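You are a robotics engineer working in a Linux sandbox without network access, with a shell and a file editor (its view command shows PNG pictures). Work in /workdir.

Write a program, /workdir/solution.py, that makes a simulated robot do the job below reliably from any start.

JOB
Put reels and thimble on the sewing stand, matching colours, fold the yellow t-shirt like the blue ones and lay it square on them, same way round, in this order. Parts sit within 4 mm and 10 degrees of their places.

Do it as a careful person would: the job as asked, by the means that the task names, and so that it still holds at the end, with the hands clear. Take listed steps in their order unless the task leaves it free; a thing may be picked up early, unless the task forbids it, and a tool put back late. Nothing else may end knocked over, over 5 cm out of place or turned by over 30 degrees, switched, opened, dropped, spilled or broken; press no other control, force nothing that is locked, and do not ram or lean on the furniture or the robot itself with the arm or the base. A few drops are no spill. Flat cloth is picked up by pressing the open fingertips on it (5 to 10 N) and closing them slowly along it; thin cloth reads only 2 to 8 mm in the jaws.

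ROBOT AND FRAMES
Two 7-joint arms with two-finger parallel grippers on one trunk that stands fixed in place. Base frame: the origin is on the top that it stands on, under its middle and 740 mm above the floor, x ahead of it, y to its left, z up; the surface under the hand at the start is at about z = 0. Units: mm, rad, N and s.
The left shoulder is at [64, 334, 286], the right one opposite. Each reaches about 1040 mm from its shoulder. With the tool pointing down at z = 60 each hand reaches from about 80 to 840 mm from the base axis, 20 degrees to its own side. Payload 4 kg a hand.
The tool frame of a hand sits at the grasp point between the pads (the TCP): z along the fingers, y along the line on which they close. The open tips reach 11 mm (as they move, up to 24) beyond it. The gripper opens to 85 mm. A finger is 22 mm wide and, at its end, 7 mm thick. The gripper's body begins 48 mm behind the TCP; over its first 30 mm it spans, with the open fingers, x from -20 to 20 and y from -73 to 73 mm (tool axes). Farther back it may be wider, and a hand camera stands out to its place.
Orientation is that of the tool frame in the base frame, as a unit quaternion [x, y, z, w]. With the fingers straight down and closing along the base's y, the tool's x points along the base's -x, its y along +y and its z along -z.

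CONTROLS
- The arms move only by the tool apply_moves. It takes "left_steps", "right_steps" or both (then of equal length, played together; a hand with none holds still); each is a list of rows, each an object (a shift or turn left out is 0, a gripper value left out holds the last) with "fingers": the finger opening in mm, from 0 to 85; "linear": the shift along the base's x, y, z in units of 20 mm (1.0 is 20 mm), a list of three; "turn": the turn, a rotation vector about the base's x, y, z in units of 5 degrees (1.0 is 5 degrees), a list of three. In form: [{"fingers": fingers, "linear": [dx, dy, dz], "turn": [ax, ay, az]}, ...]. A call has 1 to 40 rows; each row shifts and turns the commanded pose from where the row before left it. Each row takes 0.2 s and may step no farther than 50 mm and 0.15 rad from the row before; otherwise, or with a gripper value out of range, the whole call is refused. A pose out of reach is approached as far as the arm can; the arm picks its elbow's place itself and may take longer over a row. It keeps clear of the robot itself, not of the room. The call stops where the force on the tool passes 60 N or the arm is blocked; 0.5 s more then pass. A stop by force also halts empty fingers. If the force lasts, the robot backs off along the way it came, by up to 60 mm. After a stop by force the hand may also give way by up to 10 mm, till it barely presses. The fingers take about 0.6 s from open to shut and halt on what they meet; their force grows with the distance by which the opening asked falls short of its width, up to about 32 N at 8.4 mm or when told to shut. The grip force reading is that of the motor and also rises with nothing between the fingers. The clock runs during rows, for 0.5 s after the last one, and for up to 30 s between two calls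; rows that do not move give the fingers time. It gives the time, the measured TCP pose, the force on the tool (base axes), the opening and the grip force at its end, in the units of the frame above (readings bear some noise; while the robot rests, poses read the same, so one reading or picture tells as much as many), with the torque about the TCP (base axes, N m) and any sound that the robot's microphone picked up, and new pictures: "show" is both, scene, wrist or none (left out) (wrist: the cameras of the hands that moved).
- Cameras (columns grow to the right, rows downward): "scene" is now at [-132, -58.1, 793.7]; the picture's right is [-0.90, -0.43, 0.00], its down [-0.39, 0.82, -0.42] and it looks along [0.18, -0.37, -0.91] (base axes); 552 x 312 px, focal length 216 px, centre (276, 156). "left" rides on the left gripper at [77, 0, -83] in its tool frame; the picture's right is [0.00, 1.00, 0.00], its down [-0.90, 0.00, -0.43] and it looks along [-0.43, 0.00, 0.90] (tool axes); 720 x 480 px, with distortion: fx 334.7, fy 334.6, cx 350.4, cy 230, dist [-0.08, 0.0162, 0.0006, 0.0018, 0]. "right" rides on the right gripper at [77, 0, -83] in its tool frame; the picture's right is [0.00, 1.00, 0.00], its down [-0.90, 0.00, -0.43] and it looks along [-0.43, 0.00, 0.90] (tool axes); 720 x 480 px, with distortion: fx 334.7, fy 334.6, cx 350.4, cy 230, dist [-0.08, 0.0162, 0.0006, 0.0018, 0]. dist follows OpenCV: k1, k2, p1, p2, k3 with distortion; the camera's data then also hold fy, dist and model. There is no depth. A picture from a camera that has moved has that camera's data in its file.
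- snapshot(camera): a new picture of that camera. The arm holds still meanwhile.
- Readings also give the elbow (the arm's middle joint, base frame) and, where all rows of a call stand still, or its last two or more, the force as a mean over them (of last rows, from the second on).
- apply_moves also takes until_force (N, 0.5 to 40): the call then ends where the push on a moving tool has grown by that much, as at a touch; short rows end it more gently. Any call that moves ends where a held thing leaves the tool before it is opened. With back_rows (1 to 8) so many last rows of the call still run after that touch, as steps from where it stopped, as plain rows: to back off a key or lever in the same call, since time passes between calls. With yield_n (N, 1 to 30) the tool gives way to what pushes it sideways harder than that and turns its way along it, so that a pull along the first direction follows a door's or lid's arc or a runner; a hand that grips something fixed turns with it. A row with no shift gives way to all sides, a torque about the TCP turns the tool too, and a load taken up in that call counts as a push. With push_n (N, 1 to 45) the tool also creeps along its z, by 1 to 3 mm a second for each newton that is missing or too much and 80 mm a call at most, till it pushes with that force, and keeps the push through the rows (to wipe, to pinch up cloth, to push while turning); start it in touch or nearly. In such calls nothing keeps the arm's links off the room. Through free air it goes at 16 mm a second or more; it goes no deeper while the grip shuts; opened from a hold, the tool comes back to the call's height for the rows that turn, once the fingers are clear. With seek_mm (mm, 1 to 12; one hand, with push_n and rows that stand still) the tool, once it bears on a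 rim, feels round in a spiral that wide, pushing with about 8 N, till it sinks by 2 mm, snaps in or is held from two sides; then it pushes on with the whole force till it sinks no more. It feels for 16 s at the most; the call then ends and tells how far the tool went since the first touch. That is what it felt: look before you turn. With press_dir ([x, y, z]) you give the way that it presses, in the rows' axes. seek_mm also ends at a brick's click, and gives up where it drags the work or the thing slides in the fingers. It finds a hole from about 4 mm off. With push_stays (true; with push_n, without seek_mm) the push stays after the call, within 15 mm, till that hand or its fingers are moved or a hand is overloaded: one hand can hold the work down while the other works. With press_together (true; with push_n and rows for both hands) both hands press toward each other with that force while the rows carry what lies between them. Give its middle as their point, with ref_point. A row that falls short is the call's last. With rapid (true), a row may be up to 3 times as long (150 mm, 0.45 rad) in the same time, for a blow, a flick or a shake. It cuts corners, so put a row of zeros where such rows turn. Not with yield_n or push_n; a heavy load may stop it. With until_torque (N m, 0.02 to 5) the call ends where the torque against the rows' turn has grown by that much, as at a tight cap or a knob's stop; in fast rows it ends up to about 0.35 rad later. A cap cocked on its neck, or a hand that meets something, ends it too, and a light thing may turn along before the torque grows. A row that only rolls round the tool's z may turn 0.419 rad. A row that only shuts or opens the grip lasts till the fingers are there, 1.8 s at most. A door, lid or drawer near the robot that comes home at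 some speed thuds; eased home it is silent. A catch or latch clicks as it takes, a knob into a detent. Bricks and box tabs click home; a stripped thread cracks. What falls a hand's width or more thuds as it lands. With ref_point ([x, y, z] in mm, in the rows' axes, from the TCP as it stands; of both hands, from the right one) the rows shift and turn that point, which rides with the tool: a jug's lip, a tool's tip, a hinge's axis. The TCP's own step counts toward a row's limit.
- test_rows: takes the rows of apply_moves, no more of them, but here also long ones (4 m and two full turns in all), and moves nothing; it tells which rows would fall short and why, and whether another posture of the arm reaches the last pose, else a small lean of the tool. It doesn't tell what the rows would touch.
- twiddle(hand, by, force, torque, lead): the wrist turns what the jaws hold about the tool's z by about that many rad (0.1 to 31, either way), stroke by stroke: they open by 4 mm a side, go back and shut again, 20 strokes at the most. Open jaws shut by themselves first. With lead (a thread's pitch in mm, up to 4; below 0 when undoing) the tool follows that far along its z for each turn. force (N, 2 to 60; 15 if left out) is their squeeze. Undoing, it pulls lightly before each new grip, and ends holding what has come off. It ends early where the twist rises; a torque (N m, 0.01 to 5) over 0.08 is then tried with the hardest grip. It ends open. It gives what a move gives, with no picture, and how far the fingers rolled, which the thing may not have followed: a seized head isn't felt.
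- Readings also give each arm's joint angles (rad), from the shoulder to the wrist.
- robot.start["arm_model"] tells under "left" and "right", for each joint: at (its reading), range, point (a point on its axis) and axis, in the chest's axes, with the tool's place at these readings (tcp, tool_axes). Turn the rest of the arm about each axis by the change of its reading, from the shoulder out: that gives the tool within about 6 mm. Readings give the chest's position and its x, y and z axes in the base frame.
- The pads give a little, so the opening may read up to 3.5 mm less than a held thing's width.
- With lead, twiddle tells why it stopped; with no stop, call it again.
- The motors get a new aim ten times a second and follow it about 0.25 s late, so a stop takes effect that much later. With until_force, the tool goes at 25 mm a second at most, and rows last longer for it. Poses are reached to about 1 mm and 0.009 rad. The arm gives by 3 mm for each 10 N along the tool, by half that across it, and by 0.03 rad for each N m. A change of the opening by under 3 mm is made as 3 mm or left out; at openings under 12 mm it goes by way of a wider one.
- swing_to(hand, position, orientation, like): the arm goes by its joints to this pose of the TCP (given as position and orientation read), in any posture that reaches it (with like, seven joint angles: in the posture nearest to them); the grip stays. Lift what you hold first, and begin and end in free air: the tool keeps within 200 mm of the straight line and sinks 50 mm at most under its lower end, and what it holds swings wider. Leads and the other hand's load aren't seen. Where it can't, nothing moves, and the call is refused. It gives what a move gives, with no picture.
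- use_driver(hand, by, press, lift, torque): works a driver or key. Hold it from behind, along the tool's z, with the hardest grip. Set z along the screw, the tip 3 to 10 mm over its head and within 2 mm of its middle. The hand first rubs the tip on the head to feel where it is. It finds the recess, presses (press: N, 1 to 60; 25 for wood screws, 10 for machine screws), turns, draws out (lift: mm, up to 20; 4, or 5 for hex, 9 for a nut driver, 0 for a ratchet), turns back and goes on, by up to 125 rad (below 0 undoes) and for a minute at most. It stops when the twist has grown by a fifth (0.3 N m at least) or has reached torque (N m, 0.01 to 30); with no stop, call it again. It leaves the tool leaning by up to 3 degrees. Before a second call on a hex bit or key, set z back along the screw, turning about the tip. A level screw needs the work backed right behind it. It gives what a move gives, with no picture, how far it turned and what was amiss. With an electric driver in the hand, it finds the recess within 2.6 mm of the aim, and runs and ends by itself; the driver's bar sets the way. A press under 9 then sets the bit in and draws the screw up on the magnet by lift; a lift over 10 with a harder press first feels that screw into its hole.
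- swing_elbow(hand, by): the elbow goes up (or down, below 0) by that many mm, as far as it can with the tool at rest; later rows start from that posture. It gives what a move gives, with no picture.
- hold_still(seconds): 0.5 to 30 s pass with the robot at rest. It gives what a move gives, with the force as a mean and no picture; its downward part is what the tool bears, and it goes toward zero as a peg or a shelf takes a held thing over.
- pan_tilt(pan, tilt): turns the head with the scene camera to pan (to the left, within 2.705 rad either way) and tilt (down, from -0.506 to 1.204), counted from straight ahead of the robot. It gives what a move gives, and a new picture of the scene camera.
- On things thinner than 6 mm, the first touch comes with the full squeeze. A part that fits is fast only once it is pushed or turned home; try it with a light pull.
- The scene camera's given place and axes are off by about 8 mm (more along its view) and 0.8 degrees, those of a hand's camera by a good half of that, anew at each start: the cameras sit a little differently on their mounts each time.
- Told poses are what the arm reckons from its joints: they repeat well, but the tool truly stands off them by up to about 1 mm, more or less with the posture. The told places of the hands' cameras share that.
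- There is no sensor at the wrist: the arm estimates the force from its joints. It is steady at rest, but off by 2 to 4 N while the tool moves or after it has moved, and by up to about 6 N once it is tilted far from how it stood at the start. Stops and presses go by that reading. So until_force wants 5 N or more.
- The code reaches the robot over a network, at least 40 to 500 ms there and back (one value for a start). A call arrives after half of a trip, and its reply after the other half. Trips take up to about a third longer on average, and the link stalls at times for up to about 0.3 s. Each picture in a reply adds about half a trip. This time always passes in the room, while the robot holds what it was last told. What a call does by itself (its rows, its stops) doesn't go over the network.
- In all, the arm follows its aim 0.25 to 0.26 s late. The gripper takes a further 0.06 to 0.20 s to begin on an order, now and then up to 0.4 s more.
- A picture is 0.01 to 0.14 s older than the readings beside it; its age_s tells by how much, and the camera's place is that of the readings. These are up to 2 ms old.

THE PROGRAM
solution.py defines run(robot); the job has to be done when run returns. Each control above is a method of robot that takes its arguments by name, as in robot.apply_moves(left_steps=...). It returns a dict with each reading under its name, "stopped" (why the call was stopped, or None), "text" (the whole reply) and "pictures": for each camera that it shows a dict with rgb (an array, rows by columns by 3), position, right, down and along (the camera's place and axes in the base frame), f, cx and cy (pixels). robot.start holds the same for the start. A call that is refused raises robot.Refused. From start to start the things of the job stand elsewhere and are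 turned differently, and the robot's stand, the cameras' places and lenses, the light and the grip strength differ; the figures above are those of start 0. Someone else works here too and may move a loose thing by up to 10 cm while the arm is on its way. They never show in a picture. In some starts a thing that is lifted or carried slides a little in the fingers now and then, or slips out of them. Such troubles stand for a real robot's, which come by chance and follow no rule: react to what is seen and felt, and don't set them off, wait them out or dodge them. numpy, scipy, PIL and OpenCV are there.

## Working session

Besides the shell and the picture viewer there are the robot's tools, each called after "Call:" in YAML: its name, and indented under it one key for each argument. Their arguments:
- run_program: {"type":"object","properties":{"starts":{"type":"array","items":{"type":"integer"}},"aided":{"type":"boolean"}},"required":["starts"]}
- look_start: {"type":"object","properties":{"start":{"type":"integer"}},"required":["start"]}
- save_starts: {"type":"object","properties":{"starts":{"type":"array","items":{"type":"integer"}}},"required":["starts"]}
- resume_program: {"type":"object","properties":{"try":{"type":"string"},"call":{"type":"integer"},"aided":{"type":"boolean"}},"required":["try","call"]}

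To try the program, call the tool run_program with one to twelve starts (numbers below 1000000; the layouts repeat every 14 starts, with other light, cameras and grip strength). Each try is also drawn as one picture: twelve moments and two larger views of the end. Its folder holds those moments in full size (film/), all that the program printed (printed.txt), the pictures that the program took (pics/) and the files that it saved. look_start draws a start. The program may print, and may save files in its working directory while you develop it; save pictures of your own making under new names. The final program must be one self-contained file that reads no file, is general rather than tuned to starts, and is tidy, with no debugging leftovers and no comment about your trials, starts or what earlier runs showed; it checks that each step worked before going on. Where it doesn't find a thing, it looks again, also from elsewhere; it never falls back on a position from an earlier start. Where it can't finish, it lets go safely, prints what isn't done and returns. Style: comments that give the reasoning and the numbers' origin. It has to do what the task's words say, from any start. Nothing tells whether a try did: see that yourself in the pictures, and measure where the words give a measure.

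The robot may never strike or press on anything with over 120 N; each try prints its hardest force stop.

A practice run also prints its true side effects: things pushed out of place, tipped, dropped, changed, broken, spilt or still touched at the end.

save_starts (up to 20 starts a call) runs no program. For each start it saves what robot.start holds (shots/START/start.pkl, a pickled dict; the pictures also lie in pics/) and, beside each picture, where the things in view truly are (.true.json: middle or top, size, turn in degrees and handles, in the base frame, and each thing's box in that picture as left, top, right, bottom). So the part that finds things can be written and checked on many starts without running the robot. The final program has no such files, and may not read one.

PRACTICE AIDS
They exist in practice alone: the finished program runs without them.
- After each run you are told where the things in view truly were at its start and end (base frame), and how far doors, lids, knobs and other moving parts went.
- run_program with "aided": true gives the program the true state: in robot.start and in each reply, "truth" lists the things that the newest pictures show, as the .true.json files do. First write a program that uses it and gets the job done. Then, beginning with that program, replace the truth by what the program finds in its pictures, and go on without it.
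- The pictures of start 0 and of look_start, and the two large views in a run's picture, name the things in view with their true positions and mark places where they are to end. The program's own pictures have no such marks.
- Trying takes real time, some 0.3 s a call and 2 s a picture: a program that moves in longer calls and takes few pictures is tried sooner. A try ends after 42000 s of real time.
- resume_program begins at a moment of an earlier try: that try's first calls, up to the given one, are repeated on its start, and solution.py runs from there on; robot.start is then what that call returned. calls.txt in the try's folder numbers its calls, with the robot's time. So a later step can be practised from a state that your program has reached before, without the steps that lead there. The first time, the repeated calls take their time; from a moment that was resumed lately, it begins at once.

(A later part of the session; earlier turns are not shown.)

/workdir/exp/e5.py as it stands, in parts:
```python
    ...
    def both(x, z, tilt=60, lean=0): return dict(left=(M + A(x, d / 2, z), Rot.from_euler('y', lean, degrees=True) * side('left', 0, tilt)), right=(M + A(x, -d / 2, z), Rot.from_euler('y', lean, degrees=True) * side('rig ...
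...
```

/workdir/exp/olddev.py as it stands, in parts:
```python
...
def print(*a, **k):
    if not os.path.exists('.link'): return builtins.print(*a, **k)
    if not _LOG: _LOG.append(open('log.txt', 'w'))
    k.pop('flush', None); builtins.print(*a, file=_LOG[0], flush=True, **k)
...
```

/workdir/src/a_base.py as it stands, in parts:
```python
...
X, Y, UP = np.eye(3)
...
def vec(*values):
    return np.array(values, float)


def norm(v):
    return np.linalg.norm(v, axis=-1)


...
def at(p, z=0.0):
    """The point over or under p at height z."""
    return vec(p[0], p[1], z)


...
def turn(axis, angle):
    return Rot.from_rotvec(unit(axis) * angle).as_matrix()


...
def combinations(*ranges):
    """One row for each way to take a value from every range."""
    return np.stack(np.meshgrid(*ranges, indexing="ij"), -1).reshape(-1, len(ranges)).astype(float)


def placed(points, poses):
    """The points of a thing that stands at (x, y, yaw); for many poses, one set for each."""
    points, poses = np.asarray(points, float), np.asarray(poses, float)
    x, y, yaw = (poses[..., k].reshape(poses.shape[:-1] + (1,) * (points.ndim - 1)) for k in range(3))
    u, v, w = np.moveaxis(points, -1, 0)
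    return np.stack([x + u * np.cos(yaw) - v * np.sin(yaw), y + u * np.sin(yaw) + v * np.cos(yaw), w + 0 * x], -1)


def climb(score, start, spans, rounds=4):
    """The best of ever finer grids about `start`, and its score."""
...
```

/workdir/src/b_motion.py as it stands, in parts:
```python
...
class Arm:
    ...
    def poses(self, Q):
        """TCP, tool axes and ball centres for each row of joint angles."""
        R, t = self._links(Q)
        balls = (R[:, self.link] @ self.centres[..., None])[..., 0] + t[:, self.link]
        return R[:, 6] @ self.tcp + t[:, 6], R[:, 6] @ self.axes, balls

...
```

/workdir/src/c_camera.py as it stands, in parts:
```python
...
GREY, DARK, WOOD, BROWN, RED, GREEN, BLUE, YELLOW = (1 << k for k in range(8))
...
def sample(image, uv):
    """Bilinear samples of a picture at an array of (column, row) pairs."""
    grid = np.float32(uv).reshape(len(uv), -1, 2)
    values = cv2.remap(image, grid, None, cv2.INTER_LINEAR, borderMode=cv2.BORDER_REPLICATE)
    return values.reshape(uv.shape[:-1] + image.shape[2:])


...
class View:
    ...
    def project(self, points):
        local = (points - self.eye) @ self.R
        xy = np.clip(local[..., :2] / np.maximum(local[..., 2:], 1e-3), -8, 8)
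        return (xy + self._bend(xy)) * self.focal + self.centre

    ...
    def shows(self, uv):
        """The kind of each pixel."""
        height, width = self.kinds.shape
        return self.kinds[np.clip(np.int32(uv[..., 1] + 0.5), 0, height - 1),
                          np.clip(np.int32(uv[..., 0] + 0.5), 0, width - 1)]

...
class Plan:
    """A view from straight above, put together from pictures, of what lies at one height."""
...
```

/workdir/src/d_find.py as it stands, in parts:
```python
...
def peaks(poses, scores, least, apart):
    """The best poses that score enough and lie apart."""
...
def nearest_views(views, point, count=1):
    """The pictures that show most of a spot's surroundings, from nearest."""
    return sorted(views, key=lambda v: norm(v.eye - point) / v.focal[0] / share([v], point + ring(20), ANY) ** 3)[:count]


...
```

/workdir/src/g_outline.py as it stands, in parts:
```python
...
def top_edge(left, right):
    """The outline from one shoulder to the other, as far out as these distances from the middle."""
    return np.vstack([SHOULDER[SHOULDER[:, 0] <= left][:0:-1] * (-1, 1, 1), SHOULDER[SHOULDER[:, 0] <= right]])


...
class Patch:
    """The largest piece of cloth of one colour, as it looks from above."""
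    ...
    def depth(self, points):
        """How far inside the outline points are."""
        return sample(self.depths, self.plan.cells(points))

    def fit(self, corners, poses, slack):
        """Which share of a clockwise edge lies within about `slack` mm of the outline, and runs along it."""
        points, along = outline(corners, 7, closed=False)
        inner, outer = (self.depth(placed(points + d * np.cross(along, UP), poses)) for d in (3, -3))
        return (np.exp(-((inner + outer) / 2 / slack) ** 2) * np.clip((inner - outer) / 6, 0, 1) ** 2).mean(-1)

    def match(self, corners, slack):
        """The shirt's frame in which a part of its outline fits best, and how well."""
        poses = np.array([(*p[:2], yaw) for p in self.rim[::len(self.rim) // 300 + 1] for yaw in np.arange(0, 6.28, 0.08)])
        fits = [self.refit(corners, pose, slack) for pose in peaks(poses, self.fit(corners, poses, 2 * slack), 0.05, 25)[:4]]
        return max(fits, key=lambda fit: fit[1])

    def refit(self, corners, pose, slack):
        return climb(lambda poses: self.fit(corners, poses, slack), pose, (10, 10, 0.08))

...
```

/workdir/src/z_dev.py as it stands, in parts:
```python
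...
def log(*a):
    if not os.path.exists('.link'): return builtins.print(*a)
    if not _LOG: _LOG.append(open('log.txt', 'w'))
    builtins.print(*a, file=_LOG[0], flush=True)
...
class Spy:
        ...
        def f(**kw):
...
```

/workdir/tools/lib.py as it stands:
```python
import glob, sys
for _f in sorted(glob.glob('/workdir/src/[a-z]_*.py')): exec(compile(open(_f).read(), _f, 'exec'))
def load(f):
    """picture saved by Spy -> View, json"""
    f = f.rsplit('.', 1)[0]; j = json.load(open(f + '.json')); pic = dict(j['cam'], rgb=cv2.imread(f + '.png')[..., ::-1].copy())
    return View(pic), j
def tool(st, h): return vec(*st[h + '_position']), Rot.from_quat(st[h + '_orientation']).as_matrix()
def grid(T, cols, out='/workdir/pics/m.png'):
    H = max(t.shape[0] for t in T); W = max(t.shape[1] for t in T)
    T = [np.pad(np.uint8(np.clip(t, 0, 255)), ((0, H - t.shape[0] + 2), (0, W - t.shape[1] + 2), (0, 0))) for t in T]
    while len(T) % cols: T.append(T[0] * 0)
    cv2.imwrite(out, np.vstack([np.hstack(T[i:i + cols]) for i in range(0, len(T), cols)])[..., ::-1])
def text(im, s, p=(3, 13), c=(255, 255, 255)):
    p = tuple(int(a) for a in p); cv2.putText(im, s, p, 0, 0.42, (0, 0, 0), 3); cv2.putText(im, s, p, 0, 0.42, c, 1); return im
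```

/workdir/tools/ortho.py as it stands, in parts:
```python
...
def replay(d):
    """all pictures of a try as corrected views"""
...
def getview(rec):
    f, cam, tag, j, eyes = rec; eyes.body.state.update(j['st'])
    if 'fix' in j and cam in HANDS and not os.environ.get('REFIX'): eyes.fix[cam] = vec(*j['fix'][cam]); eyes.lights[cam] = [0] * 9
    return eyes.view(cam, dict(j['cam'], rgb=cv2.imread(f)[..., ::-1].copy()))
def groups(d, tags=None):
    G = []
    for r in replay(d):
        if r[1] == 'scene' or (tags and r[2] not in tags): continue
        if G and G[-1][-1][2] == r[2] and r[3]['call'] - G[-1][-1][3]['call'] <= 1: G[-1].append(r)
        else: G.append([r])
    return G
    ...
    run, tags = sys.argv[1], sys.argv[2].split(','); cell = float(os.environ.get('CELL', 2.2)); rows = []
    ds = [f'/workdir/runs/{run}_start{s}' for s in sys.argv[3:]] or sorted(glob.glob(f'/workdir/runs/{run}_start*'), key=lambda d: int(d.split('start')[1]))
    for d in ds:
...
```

View /workdir/pics/m.png

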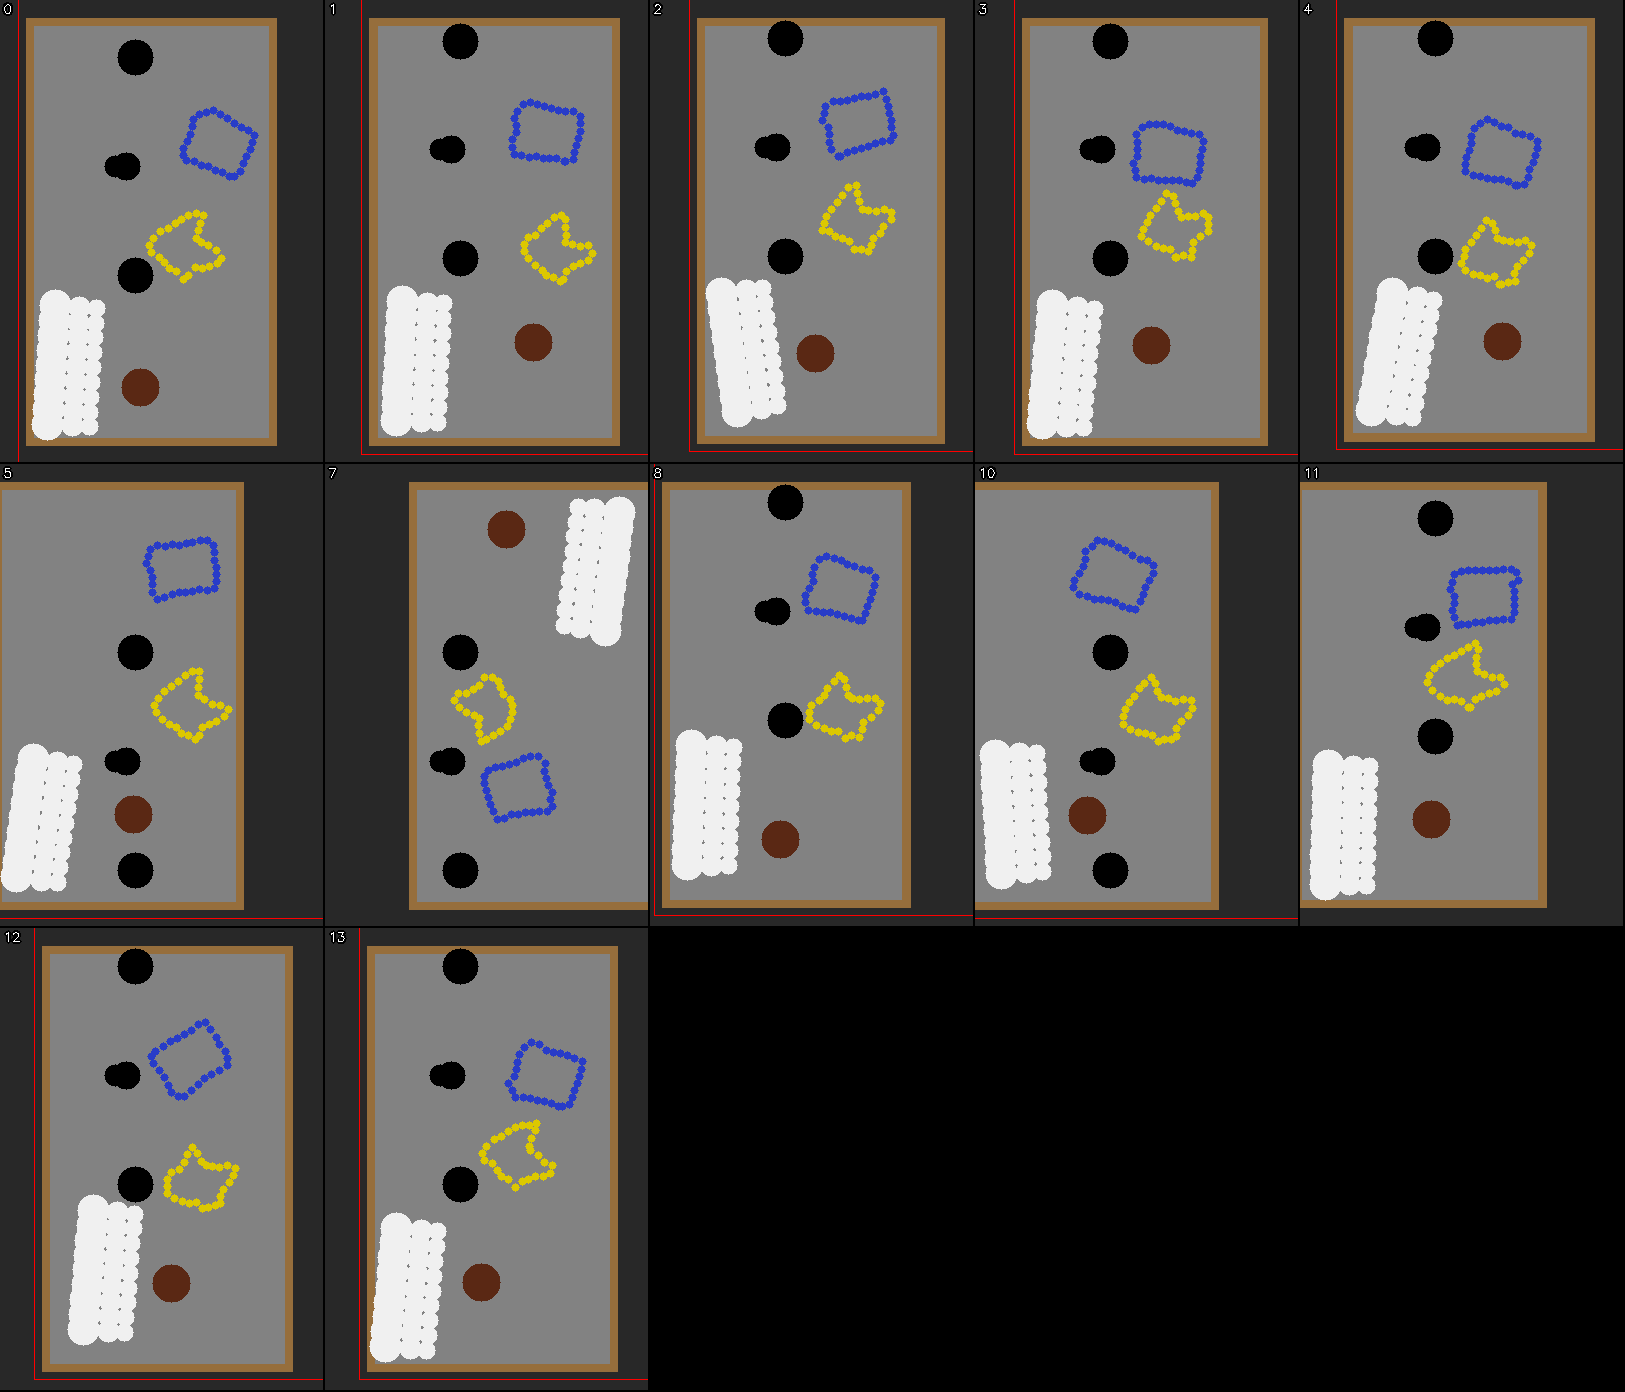

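```bash
cd /workdir && cp -r src old/src_018 && grep -h "MATCH\|PILE" runs/018_start*/log.txt | head -80
```

```text
   PILE [144.5  -7.2 124.5] 0.6
   MATCH [ 261.  -135.5    6.2] 0.6 face -1 0.138 0.205 [[65, 150], [105, 105]]
   MATCH [ 256.5 -126.9   -0.1] 0.63 face -1 0.112 0.205 [[65, 145], [125, 125]]
   MATCH [ 251.8 -117.8    6.2] 0.65 face -1 0.146 0.205 [[70, 145], [135, 135]]
   MATCH [ 252.2 -108.5   -0. ] 0.68 face -1 0.157 0.218 [[75, 155], [145, 145]]
   MATCH [ 250.  -101.2    0. ] 0.69 face -1 0.149 0.209 [[75, 155], [140, 140]]
   MATCH [243.7 -94.2   0. ] 0.67 face -1 0.144 0.226 [[75, 155], [165, 165]]
   PILE [224.7  20.7  75.9] 0.59
   MATCH [ 424.9 -538.7    4.2] 0.71 face 1 0.075 0.094 [[205, 225], [205, 205]]
   MATCH [ 444.5 -344.5    4.9] 0.68 face 1 0.093 0.102 [[145, 185], [205, 205]]
   MATCH [ 396.5 -351.2    5.3] 0.25 face 1 0.064 0.073 [[65, 205], [125, 125]]
   MATCH [ 304.5 -415.8    1.5] 0.03 face -1 0.023 0.028 [[65, 220], [65, 95]]
   MATCH [ 385.8 -546.6    4.1] 0.67 face 1 0.082 0.111 [[105, 210], [190, 205]]
   PILE [189.5  46.9 105.5] 0.59
   MATCH [ 205.4 -465.2    1.4] 0.25 face 1 0.03 0.036 [[205, 205], [65, 195]]
   MATCH [ 392.3 -528.5    4.3] 0.82 face -1 0.025 0.03 [[180, 220], [160, 160]]
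   MATCH [ 208.6 -411.1    1.8] 0.51 face 1 0.034 0.037 [[120, 120], [155, 205]]
   MATCH [ 206.2 -400.     1.7] 0.63 face 1 0.107 0.116 [[130, 130], [115, 175]]
   MATCH [ 225.5 -390.5    1.8] 0.47 face 1 0.056 0.051 [[70, 230], [75, 145]]
   PILE [188.8  42.8 104.5] 0.61
   MATCH [ 148.3 -295.5    1.7] 0.68 face 1 0.049 0.112 [[165, 205], [175, 205]]
   MATCH [ 224.4 -377.5    1.6] 0.64 face 1 0.052 0.152 [[65, 205], [195, 195]]
   MATCH [ 228.5 -341.8    2. ] 0.44 face 1 0.02 0.036 [[65, 205], [125, 125]]
   MATCH [ 282.7 -411.7    1.3] 0.25 face 1 0.016 0.019 [[110, 110], [65, 170]]
   MATCH [ 260.2 -300.4    3.1] 0.05 face 1 0.017 0.013 [[65, 225], [75, 75]]
   PILE [168.3 154.3  56.4] 0.58
   MATCH [ 193.2 -103.8   -0.1] 0.62 face 1 0.073 0.147 [[95, 95], [110, 225]]
   MATCH [ 432.  -261.8    5.1] 0.66 face 1 0.064 0.082 [[105, 105], [90, 205]]
   MATCH [ 422.3 -279.8    5.3] 0.55 face 1 0.054 0.065 [[65, 180], [125, 125]]
   MATCH [ 417.5 -285.     5.4] 0.51 face 1 0.07 0.065 [[65, 230], [105, 105]]
   PILE [243.6  34.4  66.8] 0.58
   MATCH [ 243.8 -563.5    2.6] 0.23 face 1 0.065 0.052 [[80, 80], [100, 100]]
   MATCH [ 401.8 -238.8    5.4] 0.65 face 1 0.069 0.103 [[95, 215], [205, 205]]
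   MATCH [ 431.3 -364.8    5.2] 0.56 face 1 0.065 0.104 [[65, 205], [180, 180]]
   MATCH [ 408.5 -378.5    4.9] 0.38 face 1 0.248 0.21 [[100, 205], [65, 200]]
   PILE [145.6  -6.1 122.9] 0.59
   MATCH [ 181.8 -159.9    0.1] 0.37 face -1 0.022 0.036 [[65, 65], [160, 160]]
   MATCH [ 240.8 -332.8    2.1] 0.21 face -1 0.061 0.144 [[65, 170], [95, 95]]
   PILE [223.8  21.8  76.1] 0.57
   PILE [138.2  -6.7  82.5] 0.6
   MATCH [ 276.6 -428.1    0.6] 0.03 face -1 0.087 0.109 [[65, 90], [65, 210]]
   MATCH [ 403.5 -473.6    4.4] 0.76 face 1 0.094 0.112 [[165, 220], [175, 205]]
   MATCH [ 452.5 -309.5    5.1] 0.62 face 1 0.093 0.11 [[65, 205], [165, 165]]
   MATCH [ 428.  -321.2    5.6] 0.46 face 1 0.107 0.128 [[65, 205], [100, 100]]
   MATCH [ 416.1 -346.4    4.9] 0.24 face 1 0.02 0.023 [[190, 190], [65, 190]]
   PILE [169.1 155.5  55.4] 0.6
   MATCH [ 106.5 -293.2    1.8] 0.61 face 1 0.101 0.084 [[65, 210], [110, 110]]
   MATCH [ 255.2 -308.7    1.6] 0.32 face 1 0.014 0.024 [[165, 240], [65, 195]]
   MATCH [ 180.7 -298.5    2.1] 0.25 face 1 0.031 0.045 [[65, 245], [125, 125]]
   PILE [134.2  91.7  74.6] 0.59
   MATCH [ 160.  -168.4    0.7] 0.3 face 1 0.017 0.027 [[140, 140], [70, 70]]
   MATCH [ 237.5 -157.1    5.3] 0.38 face -1 0.073 0.178 [[130, 130], [95, 245]]
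   MATCH [ 263.7 -470.3    4.7] 0.36 face -1 0.045 0.041 [[80, 80], [65, 205]]
   MATCH [ 375.3 -374.7    6.2] 0.41 face -1 0.009 0.015 [[200, 205], [65, 65]]
   MATCH [ 371.5 -373.5    6.2] 0.38 face -1 0.006 0.017 [[100, 205], [65, 65]]
   MATCH [ 371.2 -372.8   -0. ] 0.41 face -1 0.017 0.029 [[100, 205], [65, 65]]
   MATCH [ 372.5 -374.7    6.2] 0.41 face -1 0.014 0.023 [[105, 205], [65, 65]]
   PILE [245.1  36.   67.6] 0.57
   MATCH [ 361.3 -460.9    4.3] 0.82 face -1 0.08 0.12 [[105, 235], [175, 205]]
   MATCH [ 229.3 -403.6    1.7] 0.56 face 1 0.045 0.047 [[145, 145], [160, 235]]
   MATCH [ 227.7 -391.2    1.7] 0.51 face 1 0.108 0.151 [[95, 195], [95, 155]]
```

```bash
cd /workdir && cat > tools/cmatch.py <<'E'
"""cmatch.py run tags : blind matches on saved overlooks"""
import sys; A = sys.argv[1:]
exec(open('/workdir/tools/ortho.py').read().split("if __name__")[0]); T = []
for d in sorted(glob.glob(f'/workdir/runs/{A[0]}_start*'), key=lambda d: int(d.split('start')[1])):
    for g in groups(d, A[1].split(',')):
        V = [getview(r) for r in g]; t = g[-1][3]['truth']['yellow t-shirt']; N = vec(*t['neck']); K = np.array(t['own_corners'])
        try: p = Patch(V, at(K.mean(0)), YELLOW)
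        except Trouble: continue
        t0 = time.time(); res = []
        for half in (153, 156, 159, 162):
            H = np.array([(half, 190, 0), (half, 0, 0), (-half, 0, 0), (-half, 190, 0)], float)
            res.append(p.match(H, 4) if not res else p.refit(H, res[0][0], 4))
        c, s = p.match(top_edge(89, 89), 5); c2, s2 = p.match(top_edge(150, 150), 5)
        print(d.split('start')[1], g[0][2], g[0][3]['call'], 'hem', ' '.join(f'{r[1]:.2f}' for r in res), f'err {norm(res[1][0][:2] - K[:2, :2].mean(0)):.0f} w {norm(K[0] - K[1]):.0f}', f'| collar {s:.2f} err {norm(c[:2] - N[:2]):.0f} | wide {s2:.2f} err {norm(c2[:2] - N[:2]):.0f}', f'area {p.area / 1000:.0f}', f'{time.time() - t0:.1f}s')
E
python3 tools/cmatch.py 018 diag,lay1,lay2
```

```text
2 diag 115 hem 0.44 0.44 0.44 0.43 err 206 w 228 | collar 0.65 err 6 | wide 0.69 err 4 area 76 2.6s
2 lay1 129 hem 0.40 0.44 0.46 0.45 err 154 w 272 | collar 0.74 err 103 | wide 0.52 err 5 area 73 2.1s
2 lay1 142 hem 0.48 0.48 0.52 0.55 err 149 w 292 | collar 0.62 err 97 | wide 0.47 err 243 area 77 2.2s
2 lay2 156 hem 0.34 0.34 0.37 0.35 err 112 w 172 | collar 0.59 err 94 | wide 0.47 err 139 area 60 1.9s
2 diag 184 hem 0.59 0.49 0.49 0.48 err 212 w 311 | collar 0.58 err 184 | wide 0.38 err 97 area 108 2.9s
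3 diag 108 hem 0.50 0.57 0.57 0.59 err 5 w 314 | collar 0.57 err 200 | wide 0.40 err 197 area 109 2.7s
3 diag 131 hem 0.37 0.38 0.39 0.39 err 208 w 294 | collar 0.76 err 1 | wide 0.76 err 3 area 88 2.6s
3 lay1 147 hem 0.47 0.50 0.45 0.44 err 177 w 289 | collar 0.68 err 3 | wide 0.62 err 4 area 76 2.2s
3 lay1 160 hem 0.47 0.47 0.47 0.54 err 151 w 289 | collar 0.62 err 93 | wide 0.46 err 179 area 75 1.4s
3 lay2 174 hem 0.32 0.32 0.32 0.31 err 119 w 164 | collar 0.66 err 231 | wide 0.48 err 231 area 65 1.1s
6 diag 179 hem 0.53 0.65 0.65 0.48 err 5 w 303 | collar 0.56 err 326 | wide 0.52 err 14 area 131 1.6s
6 lay1 196 hem 0.34 0.34 0.35 0.36 err 87 w 289 | collar 0.57 err 232 | wide 0.43 err 236 area 72 1.5s
6 diag 223 hem 0.55 0.64 0.76 0.61 err 5 w 312 | collar 0.55 err 275 | wide 0.36 err 74 area 114 1.4s
8 diag 110 hem 0.26 0.26 0.26 0.25 err 312 w 63 | collar 0.71 err 83 | wide 0.50 err 83 area 57 1.5s
8 diag 138 hem 0.41 0.41 0.40 0.40 err 209 w 236 | collar 0.62 err 161 | wide 0.52 err 162 area 68 1.4s
8 lay1 158 hem 0.39 0.39 0.39 0.39 err 162 w 151 | collar 0.56 err 112 | wide 0.49 err 271 area 54 1.3s
8 lay1 175 hem 0.33 0.34 0.35 0.36 err 137 w 46 | collar 0.63 err 272 | wide 0.52 err 273 area 58 1.2s
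8 lay1 186 hem 0.36 0.37 0.38 0.40 err 149 w 46 | collar 0.65 err 85 | wide 0.52 err 274 area 59 1.2s
8 lay1 198 hem 0.39 0.40 0.42 0.43 err 146 w 45 | collar 0.59 err 90 | wide 0.49 err 272 area 58 1.2s
8 lay1 209 hem 0.38 0.39 0.41 0.41 err 149 w 45 | collar 0.61 err 90 | wide 0.50 err 272 area 58 1.2s
9 diag 100 hem 0.41 0.41 0.41 0.42 err 147 w 266 | collar 0.70 err 5 | wide 0.58 err 5 area 77 1.6s
9 lay1 116 hem 0.39 0.38 0.38 0.38 err 43 w 318 | collar 0.69 err 74 | wide 0.58 err 73 area 79 1.3s
9 lay2 129 hem 0.37 0.37 0.34 0.30 err 205 w 261 | collar 0.66 err 173 | wide 0.52 err 101 area 66 1.3s
12 diag 99 hem 0.35 0.35 0.35 0.34 err 180 w 266 | collar 0.64 err 92 | wide 0.62 err 91 area 77 1.8s
12 diag 111 hem 0.35 0.36 0.36 0.36 err 183 w 272 | collar 0.64 err 95 | wide 0.66 err 87 area 80 2.2s
12 diag 123 hem 0.37 0.38 0.37 0.37 err 179 w 273 | collar 0.68 err 94 | wide 0.64 err 90 area 78 1.9s
12 diag 136 hem 0.37 0.38 0.37 0.38 err 178 w 272 | collar 0.68 err 94 | wide 0.62 err 94 area 78 1.6s
12 diag 149 hem 0.35 0.35 0.35 0.34 err 180 w 273 | collar 0.68 err 93 | wide 0.60 err 90 area 77 1.6s
12 diag 162 hem 0.37 0.37 0.37 0.36 err 176 w 273 | collar 0.67 err 95 | wide 0.59 err 94 area 77 1.6s
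13 diag 106 hem 0.39 0.39 0.39 0.38 err 255 w 282 | collar 0.75 err 2 | wide 0.76 err 0 area 102 1.4s
13 lay1 122 hem 0.54 0.58 0.54 0.50 err 150 w 276 | collar 0.68 err 1 | wide 0.66 err 3 area 77 1.3s
13 lay2 135 hem 0.43 0.46 0.44 0.39 err 175 w 236 | collar 0.67 err 175 | wide 0.53 err 150 area 73 1.3s
13 diag 161 hem 0.68 0.78 0.68 0.55 err 8 w 293 | collar 0.55 err 198 | wide 0.40 err 212 area 97 1.3s
13 diag 187 hem 0.39 0.39 0.38 0.38 err 107 w 284 | collar 0.66 err 3 | wide 0.65 err 4 area 90 1.2s
16 diag 97 hem 0.56 0.57 0.70 0.74 err 3 w 314 | collar 0.60 err 32 | wide 0.45 err 30 area 125 1.5s
16 diag 124 hem 0.46 0.45 0.48 0.48 err 170 w 310 | collar 0.83 err 2 | wide 0.79 err 2 area 84 1.1s
16 lay1 139 hem 0.41 0.42 0.40 0.41 err 186 w 287 | collar 0.68 err 150 | wide 0.58 err 231 area 71 1.0s
16 lay1 153 hem 0.47 0.51 0.48 0.43 err 189 w 296 | collar 0.66 err 9 | wide 0.50 err 91 area 70 1.3s
16 lay2 168 hem 0.50 0.53 0.51 0.52 err 11 w 296 | collar 0.62 err 164 | wide 0.39 err 222 area 70 1.2s
20 diag 109 hem 0.42 0.42 0.42 0.42 err 269 w 67 | collar 0.70 err 96 | wide 0.51 err 96 area 90 1.1s
20 lay1 123 hem 0.43 0.45 0.41 0.37 err 174 w 291 | collar 0.70 err 2 | wide 0.59 err 3 area 71 1.1s
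20 lay1 136 hem 0.34 0.34 0.33 0.32 err 163 w 118 | collar 0.61 err 111 | wide 0.54 err 9 area 73 1.2s
20 lay2 149 hem 0.39 0.38 0.38 0.39 err 168 w 221 | collar 0.67 err 164 | wide 0.46 err 168 area 63 1.1s
23 diag 115 hem 0.33 0.32 0.32 0.32 err 72 w 56 | collar 0.67 err 278 | wide 0.54 err 135 area 49 1.3s
23 diag 154 hem 0.41 0.37 0.30 0.30 err 114 w 228 | collar 0.66 err 5 | wide 0.64 err 4 area 106 1.2s
23 lay1 168 hem 0.40 0.44 0.46 0.42 err 166 w 281 | collar 0.64 err 97 | wide 0.58 err 117 area 79 1.4s
23 lay1 181 hem 0.51 0.51 0.47 0.43 err 125 w 289 | collar 0.56 err 106 | wide 0.45 err 41 area 77 1.1s
26 diag 203 hem 0.33 0.33 0.32 0.32 err 177 w 81 | collar 0.61 err 159 | wide 0.55 err 78 area 65 1.3s
26 lay1 220 hem 0.26 0.26 0.25 0.25 err 77 w 169 | collar 0.55 err 93 | wide 0.47 err 138 area 47 0.8s
```

```bash
cd /workdir && cat > tools/collars.py <<'E'
import sys; A = sys.argv[1:]
exec(open('/workdir/tools/ortho.py').read().split("if __name__")[0]); T = []
for s, call in [(13,106),(13,187),(3,131),(16,124),(9,100),(2,115),(12,99),(23,154),(20,109),(6,179),(13,122),(3,147)]:
    d = f'/workdir/runs/018_start{s}'; R = replay(d)
    g = [r for r in R if r[3]['call'] == call and r[1] != 'scene']; c = [r for r in R if call < r[3]['call'] < call + 6 and r[2] == 'close'][:1]
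    t = g[-1][3]['truth']['yellow t-shirt']; N = vec(*t['neck'])
    L = [l for l in open(d + '/log.txt').read().split(f'#{call} pic')[-1].split('\n') if 'MATCH' in l][0]; pose = vec(*map(float, L.split('[')[1].split(']')[0].split()))
    for recs in (g, c):
        V = [getview(r) for r in recs]; v = nearest_views(V, N)[0]
        P = placed(combinations(np.arange(40, -100, -.7), np.arange(-130, 130, .7), [4])[:, [1, 0, 2]].reshape(200, -1, 3), pose)
        im = sample(v.rgb, v.project(P)); im = np.uint8(np.clip(im * 170 / np.median(im[120:180, 120:250, 0]), 0, 255)); T.append(text(im, f'{s} #{call} ' + L.split('face')[1][:16]))
grid(T, 4)
E
python3 tools/collars.py
```

```text
(no output)
```

View /workdir/pics/m.png

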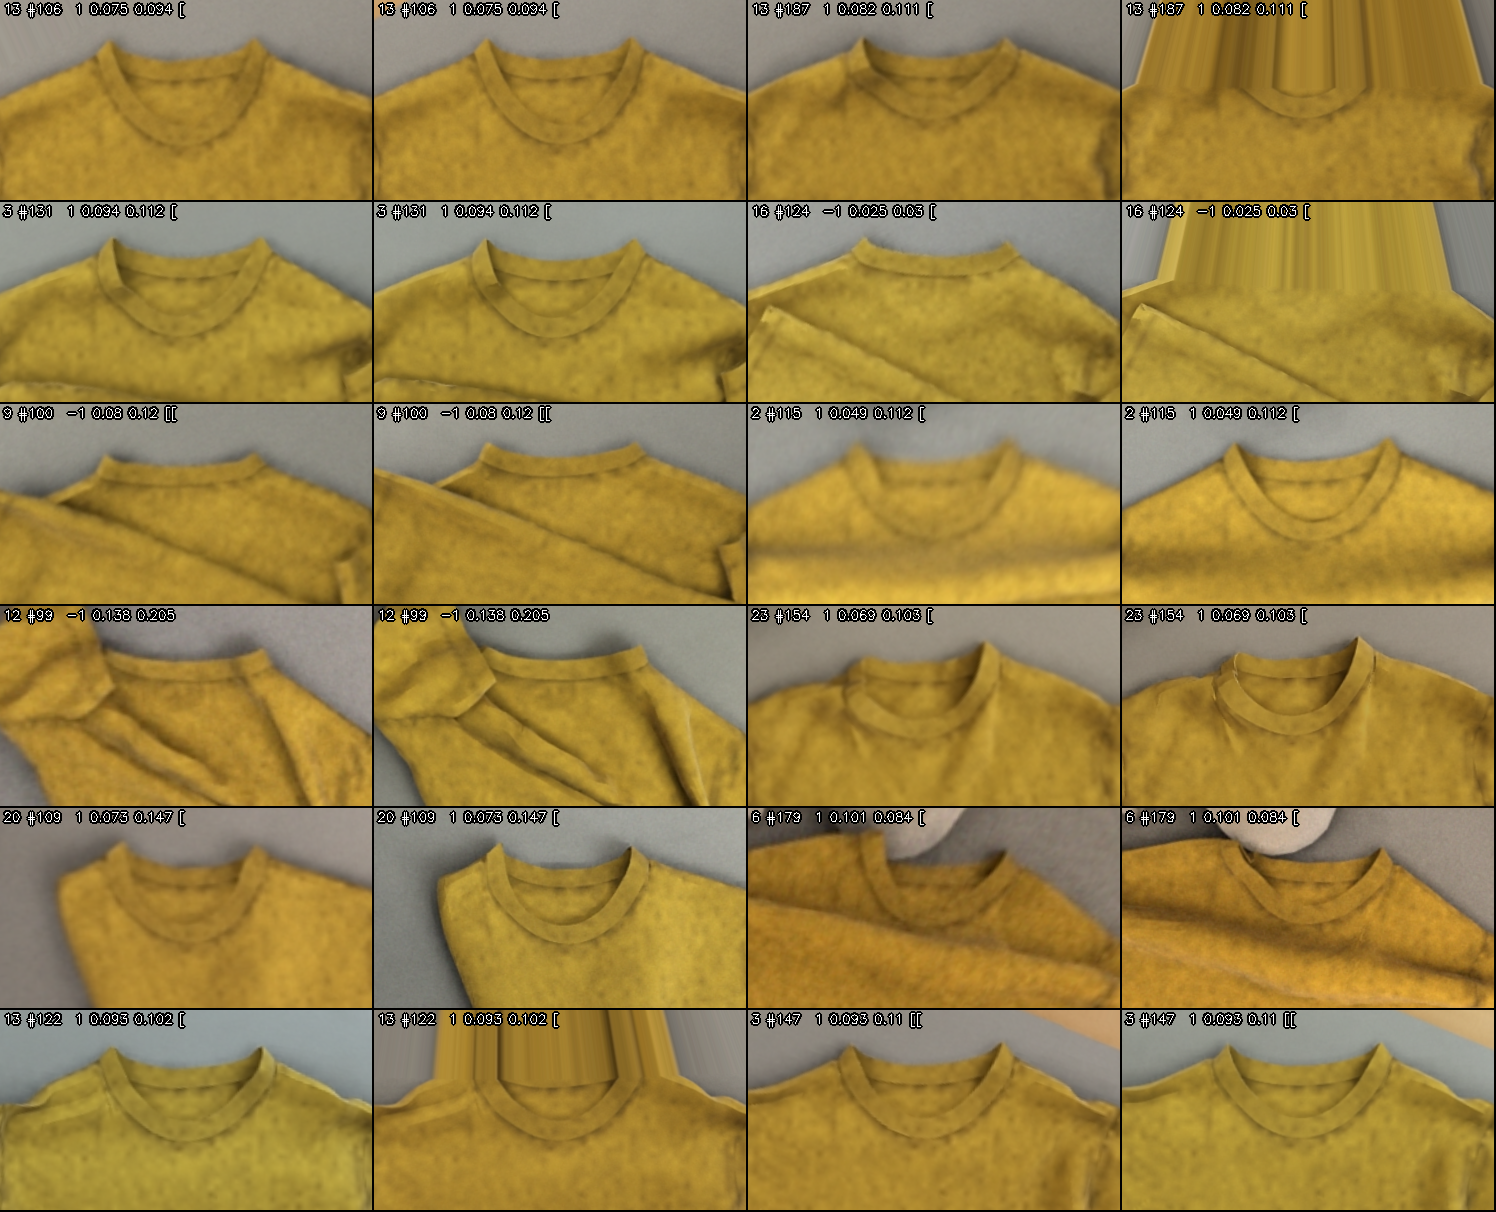

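```bash
cd /workdir && for r in 009 010 011 012 013 014 015 018; do echo $r $(ls runs/${r}_start*/ | grep png | sed 's/v[0-9]*_//; s/.png//' | grep -v scene | sed 's/left_\|right_//' | sort | uniq -c | tr -s ' \n' ' '); done; grep -n -B3 -A1 "pic.*close" runs/018_start16/log.txt | sed -n 6,12p | cut -c1-250
```

```text
009 12 film 144 hang
010 24 diag 7 end 12 film 18 flap1 14 flap2 4 flat 14 half 24 trail
011 12 film 24 start 48 survey
012 30 after 8 close 16 drop 8 film 34 over 57 part 31 stand 32 survey
013 12 film 67 insert 555 look_from 298 survey
014 8 film 37 insert 161 look_from 54 survey
015 34 diag 12 film 24 heap 61 insert 12 lay1 168 look_from 12 pile 52 survey 72 trail
018 22 after 6 aside 49 close 60 diag 3 end 12 film 24 heap 58 insert 38 lay1 12 lay2 209 look_from 12 pile 72 survey 108 trail
--
174-   SHIRT [[410, -412, 10], [197, -187, 2], [423, -272, 1], [260, -675, 11]] [394, -527, 2] 0.56 30.0
175-   SHIRT [[410, -412, 10], [197, -187, 2], [423, -272, 1], [260, -675, 11]] [394, -527, 2] 0.56 30.0
176-#125 look_from 5 t292 +2.0 r2 r:[294,-483,192] w84.7 F[0.3,1.2,-0.5] q[-0.6,0.2,-0.0,2.0,-0.1,1.1,0.2]  
177:#125 pic v041_right_close
178-   MATCH [ 392.3 -528.5    4.3] 0.82 face -1 0.025 0.03 [[180, 220], [160, 160]]
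--
```

```bash
cd /workdir && cat > tools/cset.py <<'E'
"""cache of cloth patches with truth"""
exec(open('/workdir/tools/ortho.py').read().split("if __name__")[0]); S = []
for run in ('010', '015', '018'):
  for d in sorted(glob.glob(f'/workdir/runs/{run}_start*'), key=lambda d: int(d.split('start')[1])):
    R = replay(d)
    for g in groups(d, 'diag,lay1,lay2,flat,half,flap1,flap2'.split(',')):
        t = g[-1][3]['truth'].get('yellow t-shirt')
        if not t or 'neck' not in t: continue
        K = np.array(t['own_corners']); call = g[0][3]['call']
        if run == '018' and d.endswith(('t12', 't8')) and call > 140 and call != 158: continue
        try: p = Patch([getview(r) for r in g], at(K.mean(0)), YELLOW)
        except Trouble: continue
        S.append(dict(name=f"{run}/{d.split('start')[1]} {g[0][2]} {call}", d=d, call=call, files=[r[0] for r in g], close=[r[0] for r in R if call < r[3]['call'] < call + 6 and r[2] == 'close'][:1], K=K, N=vec(*t['neck']), depths=p.depths, rim=p.rim, corner=p.plan.corner, area=p.area))
pickle.dump(S, open('/workdir/tools/cset.pkl', 'wb')); print(len(S))
E
python3 tools/cset.py
cat > /tmp/c2.py <<'E'
exec(open('/workdir/tools/lib.py').read()); S = pickle.load(open('/workdir/tools/cset.pkl', 'rb'))
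def mk(s):
    p = Patch.__new__(Patch); p.plan = Plan.__new__(Plan); p.plan.corner, p.plan.cell, p.plan.z = s['corner'], 2.0, 4.0; p.depths, p.rim = s['depths'], s['rim']; return p
# mean collar outline from the good truth-guided fits
prof = []
for s in S:
    p = mk(s); T = top_edge(89, 89); poses = np.array([(*s['N'][:2], a) for a in np.arange(0, 6.28, .1)])
    pose, sc = max((p.refit(T, q, 5) for q in poses[np.argsort(-p.fit(T, poses, 14))[:4]]), key=lambda f: f[1]); s['pose'], s['sc'] = pose, sc
    if sc > .66 and norm(pose[:2] - s['N'][:2]) < 7:
        xs = np.arange(-100, 101, 5); ys = np.arange(-40, 30, .5); D = p.depth(placed(combinations(xs, ys, [0]).reshape(len(xs), -1, 3), pose))
        prof.append(ys[np.argmax(D < 0, 1)])
prof = np.array(prof); print(len(prof)); both = np.vstack([prof, prof[:, ::-1]])
print(xs[20:]); print(np.median(both, 0)[20:]); print(both.std(0)[20:])
pickle.dump(S, open('/workdir/tools/cset.pkl', 'wb'))
E
python3 /tmp/c2.py
```

```text
96
24
[  0   5  10  15  20  25  30  35  40  45  50  55  60  65  70  75  80  85  90  95 100]
[  1.    1.5   1.5   2.    2.5   3.    4.    5.    6.5   8.8  11.    9.    3.5   0.5  -1.5  -4.5  -6.5  -8.5 -10.5 -13.5 -16.2]
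[1.9 1.8 1.8 1.7 1.6 1.6 1.6 1.7 1.8 2.3 2.2 3.1 3.  2.4 2.4 5.8 5.9 8.7 9.8 9.9 8.3]
```

```bash
cd /workdir && cat > /tmp/c3.py <<'E'
exec(open('/workdir/tools/lib.py').read()); S = pickle.load(open('/workdir/tools/cset.pkl', 'rb'))
def mk(s):
    p = Patch.__new__(Patch); p.plan = Plan.__new__(Plan); p.plan.corner, p.plan.cell, p.plan.z = s['corner'], 2.0, 4.0; p.depths, p.rim = s['depths'], s['rim']; return p
half = np.array([(0, 1, 0), (30, 4, 0), (52, 11, 0), (62, 2, 0), (89, -10, 0)], float); T = np.vstack([half[:0:-1] * (-1, 1, 1), half])
IN = np.array([(-51, 5, 0), (51, 5, 0)], float); OUT = np.array([(x, 5, 0) for x in (-69, -15, 15, 69)], float)
def score(p, poses, slack):
    horns = p.depth(placed(IN, poses)).min(-1) - p.depth(placed(OUT, poses)).max(-1)
    return p.fit(T, poses, slack) + 0.05 * np.clip(horns, -2, 6)
rows = []
for s in S:
    p = mk(s)
    poses = np.array([(*q[:2], yaw) for q in p.rim[::len(p.rim) // 300 + 1] for yaw in np.arange(0, 6.28, 0.08)])
    fits = [climb(lambda q: score(p, q, 4), pose, (6, 6, .08)) for pose in peaks(poses, score(p, poses, 7), 0.05, 25)[:6]]
    good = [f[1] for f in fits if norm(f[0][:2] - s['N'][:2]) < 12]; bad = [f[1] for f in fits if norm(f[0][:2] - s['N'][:2]) >= 12]
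    rows.append((s['sc'], s['name'], max(good, default=0), max(bad, default=0))); s['blind'] = max(fits, key=lambda f: f[1])
for r in sorted(rows, reverse=True): print(f'{r[0]:.2f} {r[1]:18s} {r[2]:.2f} {r[3]:.2f}', '*' if r[3] > r[2] and r[3] > .7 else '', end=' | ' if rows.index(r) % 1 else '\n')
pickle.dump(S, open('/workdir/tools/cset.pkl', 'wb'))
E
python3 /tmp/c3.py | paste - - - | column -t -s$'\t'
```

```text
bash: column: command not found
```

```bash
cd /workdir && python3 /tmp/c3.py | paste - - - 
```

```text
0.83 018/16 diag 124    1.09 0.63 	0.82 015/20 diag 102    1.11 0.68 	0.80 015/20 diag 98     1.07 0.69 
0.80 015/30 lay1 181    0.95 0.67 	0.79 010/48 diag 27     1.06 0.85 	0.79 010/132 diag 26    0.75 0.87 *
0.79 015/41 diag 111    0.94 0.58 	0.78 010/20 diag 25     1.09 0.65 	0.78 010/118 diag 28    1.10 0.58 
0.76 018/3 diag 131     1.10 0.55 	0.75 018/13 diag 106    1.09 0.57 	0.73 010/6 diag 26      1.06 0.59 
0.72 015/23 diag 146    1.06 0.52 	0.71 015/6 diag 182     0.59 0.74 *	0.71 010/160 flap1 42   1.03 0.52 
0.71 010/104 diag 26    0.68 0.60 	0.70 018/20 lay1 123    1.01 0.53 	0.70 018/9 diag 100     1.01 0.60 
0.68 018/3 lay1 147     1.04 0.82 	0.68 018/13 lay1 122    1.04 0.68 	0.67 015/9 diag 119     1.01 0.60 
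0.67 018/12 diag 136    0.79 0.74 	0.67 010/160 flap2 51   0.97 0.56 	0.66 018/13 diag 187    1.01 0.49 
0.66 018/23 diag 154    0.58 0.58 	0.66 018/16 lay1 153    0.49 0.66 	0.65 010/118 flap1 43   0.98 0.54 
0.65 015/27 diag 111    1.01 0.58 	0.65 018/12 diag 123    0.70 0.63 	0.65 018/2 diag 115     0.99 0.59 
0.64 015/30 diag 162    0.97 0.59 	0.64 010/118 flap2 53   0.90 0.58 	0.63 015/6 lay1 199     0.00 0.55 
0.63 010/90 diag 26     0.96 0.58 	0.63 018/12 diag 99     0.50 0.51 	0.62 015/27 lay1 132    0.96 0.70 
0.62 018/12 diag 111    0.48 0.55 	0.62 018/20 diag 109    0.93 0.75 	0.61 015/0 diag 103     0.95 0.55 
0.61 010/104 flap1 42   0.94 0.53 	0.61 010/48 flap1 43    0.87 0.64 	0.61 018/2 lay1 129     0.84 0.75 
0.61 015/41 lay1 126    0.76 0.77 *	0.57 018/23 lay1 168    0.54 0.59 	0.56 010/48 flap2 52    0.87 0.55 
0.56 010/76 diag 26     0.87 0.75 	0.56 010/62 diag 26     0.81 0.58 	0.55 018/6 diag 179     0.00 0.55 
0.55 018/16 lay1 139    0.00 0.81 *	0.55 010/6 flap2 50     0.59 0.72 *	0.55 010/160 diag 26    0.00 0.59 
0.55 018/9 lay2 129     0.00 0.68 	0.55 015/13 diag 117    0.00 0.82 *	0.54 010/6 flap1 41     0.49 0.51 
0.53 018/20 lay2 149    0.46 0.90 *	0.52 018/20 lay1 136    0.00 0.70 *	0.49 010/62 flat 39     0.53 0.51 
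0.49 010/146 diag 26    0.00 0.55 	0.49 018/9 lay1 116     0.00 0.54 	0.48 015/23 lay1 165    0.00 0.74 *
0.48 010/62 flat 42     0.00 0.53 	0.48 010/132 flap2 50   0.00 0.54 	0.46 018/16 lay2 168    0.00 0.80 *
0.46 018/3 lay1 160     0.00 0.54 	0.45 010/132 flap1 41   0.00 0.70 *	0.45 018/2 lay1 142     0.00 0.76 *
0.44 010/34 flap1 42    0.00 0.60 	0.43 010/118 half 64    0.00 0.49 	0.43 010/160 half 62    0.00 0.58 
0.41 018/8 diag 138     0.00 0.59 	0.39 010/34 half 63     0.00 0.60 	0.36 018/23 lay1 181    0.00 0.57 
0.35 010/34 flap2 51    0.00 0.80 *	0.35 010/146 flap1 41   0.00 0.65 	0.34 018/8 lay1 158     0.00 0.58 
0.34 010/34 diag 26     0.00 0.54 	0.30 018/8 diag 110     0.00 0.71 *	0.29 010/90 half 62     0.00 0.48 
0.29 010/48 half 63     0.00 0.57 	0.27 018/26 diag 203    0.00 0.74 *	0.26 018/16 diag 97     0.00 0.63 
0.26 018/13 lay2 135    0.00 0.76 *	0.25 018/23 diag 115    0.00 0.82 *	0.24 018/6 diag 223     0.00 0.60 
0.24 018/2 lay2 156     0.00 0.77 *	0.23 010/90 flap1 42    0.00 0.54 	0.23 018/6 lay1 196     0.00 0.57 
0.23 010/90 flap2 51    0.00 0.76 *	0.23 010/132 half 61    0.00 0.61 	0.23 018/3 lay2 174     0.00 0.68 
0.23 015/0 lay1 131     0.00 0.81 *	0.16 018/26 lay1 220    0.00 0.62 	0.16 010/6 half 61      0.00 0.90 *
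0.05 018/2 diag 184     0.00 0.67 	0.02 018/3 diag 108     0.00 0.68 	0.00 018/13 diag 161    0.00 0.55 
```

```bash
cd /workdir && cat > /tmp/c4.py <<'E'
exec(open('/workdir/tools/ortho.py').read().split("if __name__")[0]); S = pickle.load(open('/workdir/tools/cset.pkl', 'rb'))
out = []
for s in S:
    pose, sc = s['blind']
    if sc < .75: continue
    R = {r[0]: r for r in replay(s['d'])}; true = norm(pose[:2] - s['N'][:2]) < 12
    K = (s['K'] - at(pose)) @ turn(UP, pose[2]); face = (1 if K[3, 0] < K[2, 0] else -1) * true
    for kind, files in (('far', s['files']), ('close', s['close'] if true else [])):
        if not files: continue
        v = nearest_views([getview(R[f]) for f in files], placed((0, -35, 0), pose))[0]
        P = placed(combinations(np.arange(20, -90, -1), np.arange(-90, 91), [4])[:, [1, 0, 2]].reshape(110, -1, 3), pose); uv = v.project(P)
        if (v.shows(uv) > 0)[25:85, 30:150].mean() < .9: continue
        out.append((s['name'], kind, face, sc, sample(v.colour, uv)[..., 2]))
pickle.dump(out, open('/tmp/necks.pkl', 'wb'))
F = np.array([o[4] - cv2.GaussianBlur(o[4], (0, 0), 8) for o in out if o[2] == 1]); m = np.median(np.vstack([F, F[:, :, ::-1]]), 0)
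B = np.array([o[4] - cv2.GaussianBlur(o[4], (0, 0), 8) for o in out if o[2] == -1]); b = np.median(np.vstack([B, B[:, :, ::-1]]), 0)
print(len(F), len(B), len(out))
for x in (0, 15, 25, 35, 45): print(x, [(20 - k, round(float(m[k, 90 + x]), 2)) for k in range(1, 100) if m[k, 90 + x] < min(m[k - 1, 90 + x], m[k + 1, 90 + x], -.015)], [(20 - k, round(float(b[k, 90 + x]), 2)) for k in range(1, 100) if b[k, 90 + x] < min(b[k - 1, 90 + x], b[k + 1, 90 + x], -.015)])
grid([np.dstack([cv2.resize(128 + 900 * a, None, fx=3, fy=3)] * 3) for a in (m, b)], 2)
E
python3 /tmp/c4.py
```

```text
32 14 60
0 [(2, -0.06), (-14, -0.08), (-52, -0.02), (-54, -0.03)] [(5, -0.12), (-12, -0.09), (-57, -0.05)]
15 [(5, -0.05), (3, -0.05), (-14, -0.1), (-54, -0.02)] [(5, -0.12), (-12, -0.09), (-55, -0.03), (-73, -0.02)]
25 [(5, -0.05), (-14, -0.02)] [(7, -0.13), (-11, -0.12), (-40, -0.02), (-75, -0.02), (-79, -0.02)]
35 [(7, -0.06), (-11, -0.18), (-39, -0.02), (-43, -0.02)] [(9, -0.2), (-10, -0.07)]
45 [(10, -0.08), (-29, -0.05), (-32, -0.04)] [(11, -0.17), (-9, -0.09)]
```

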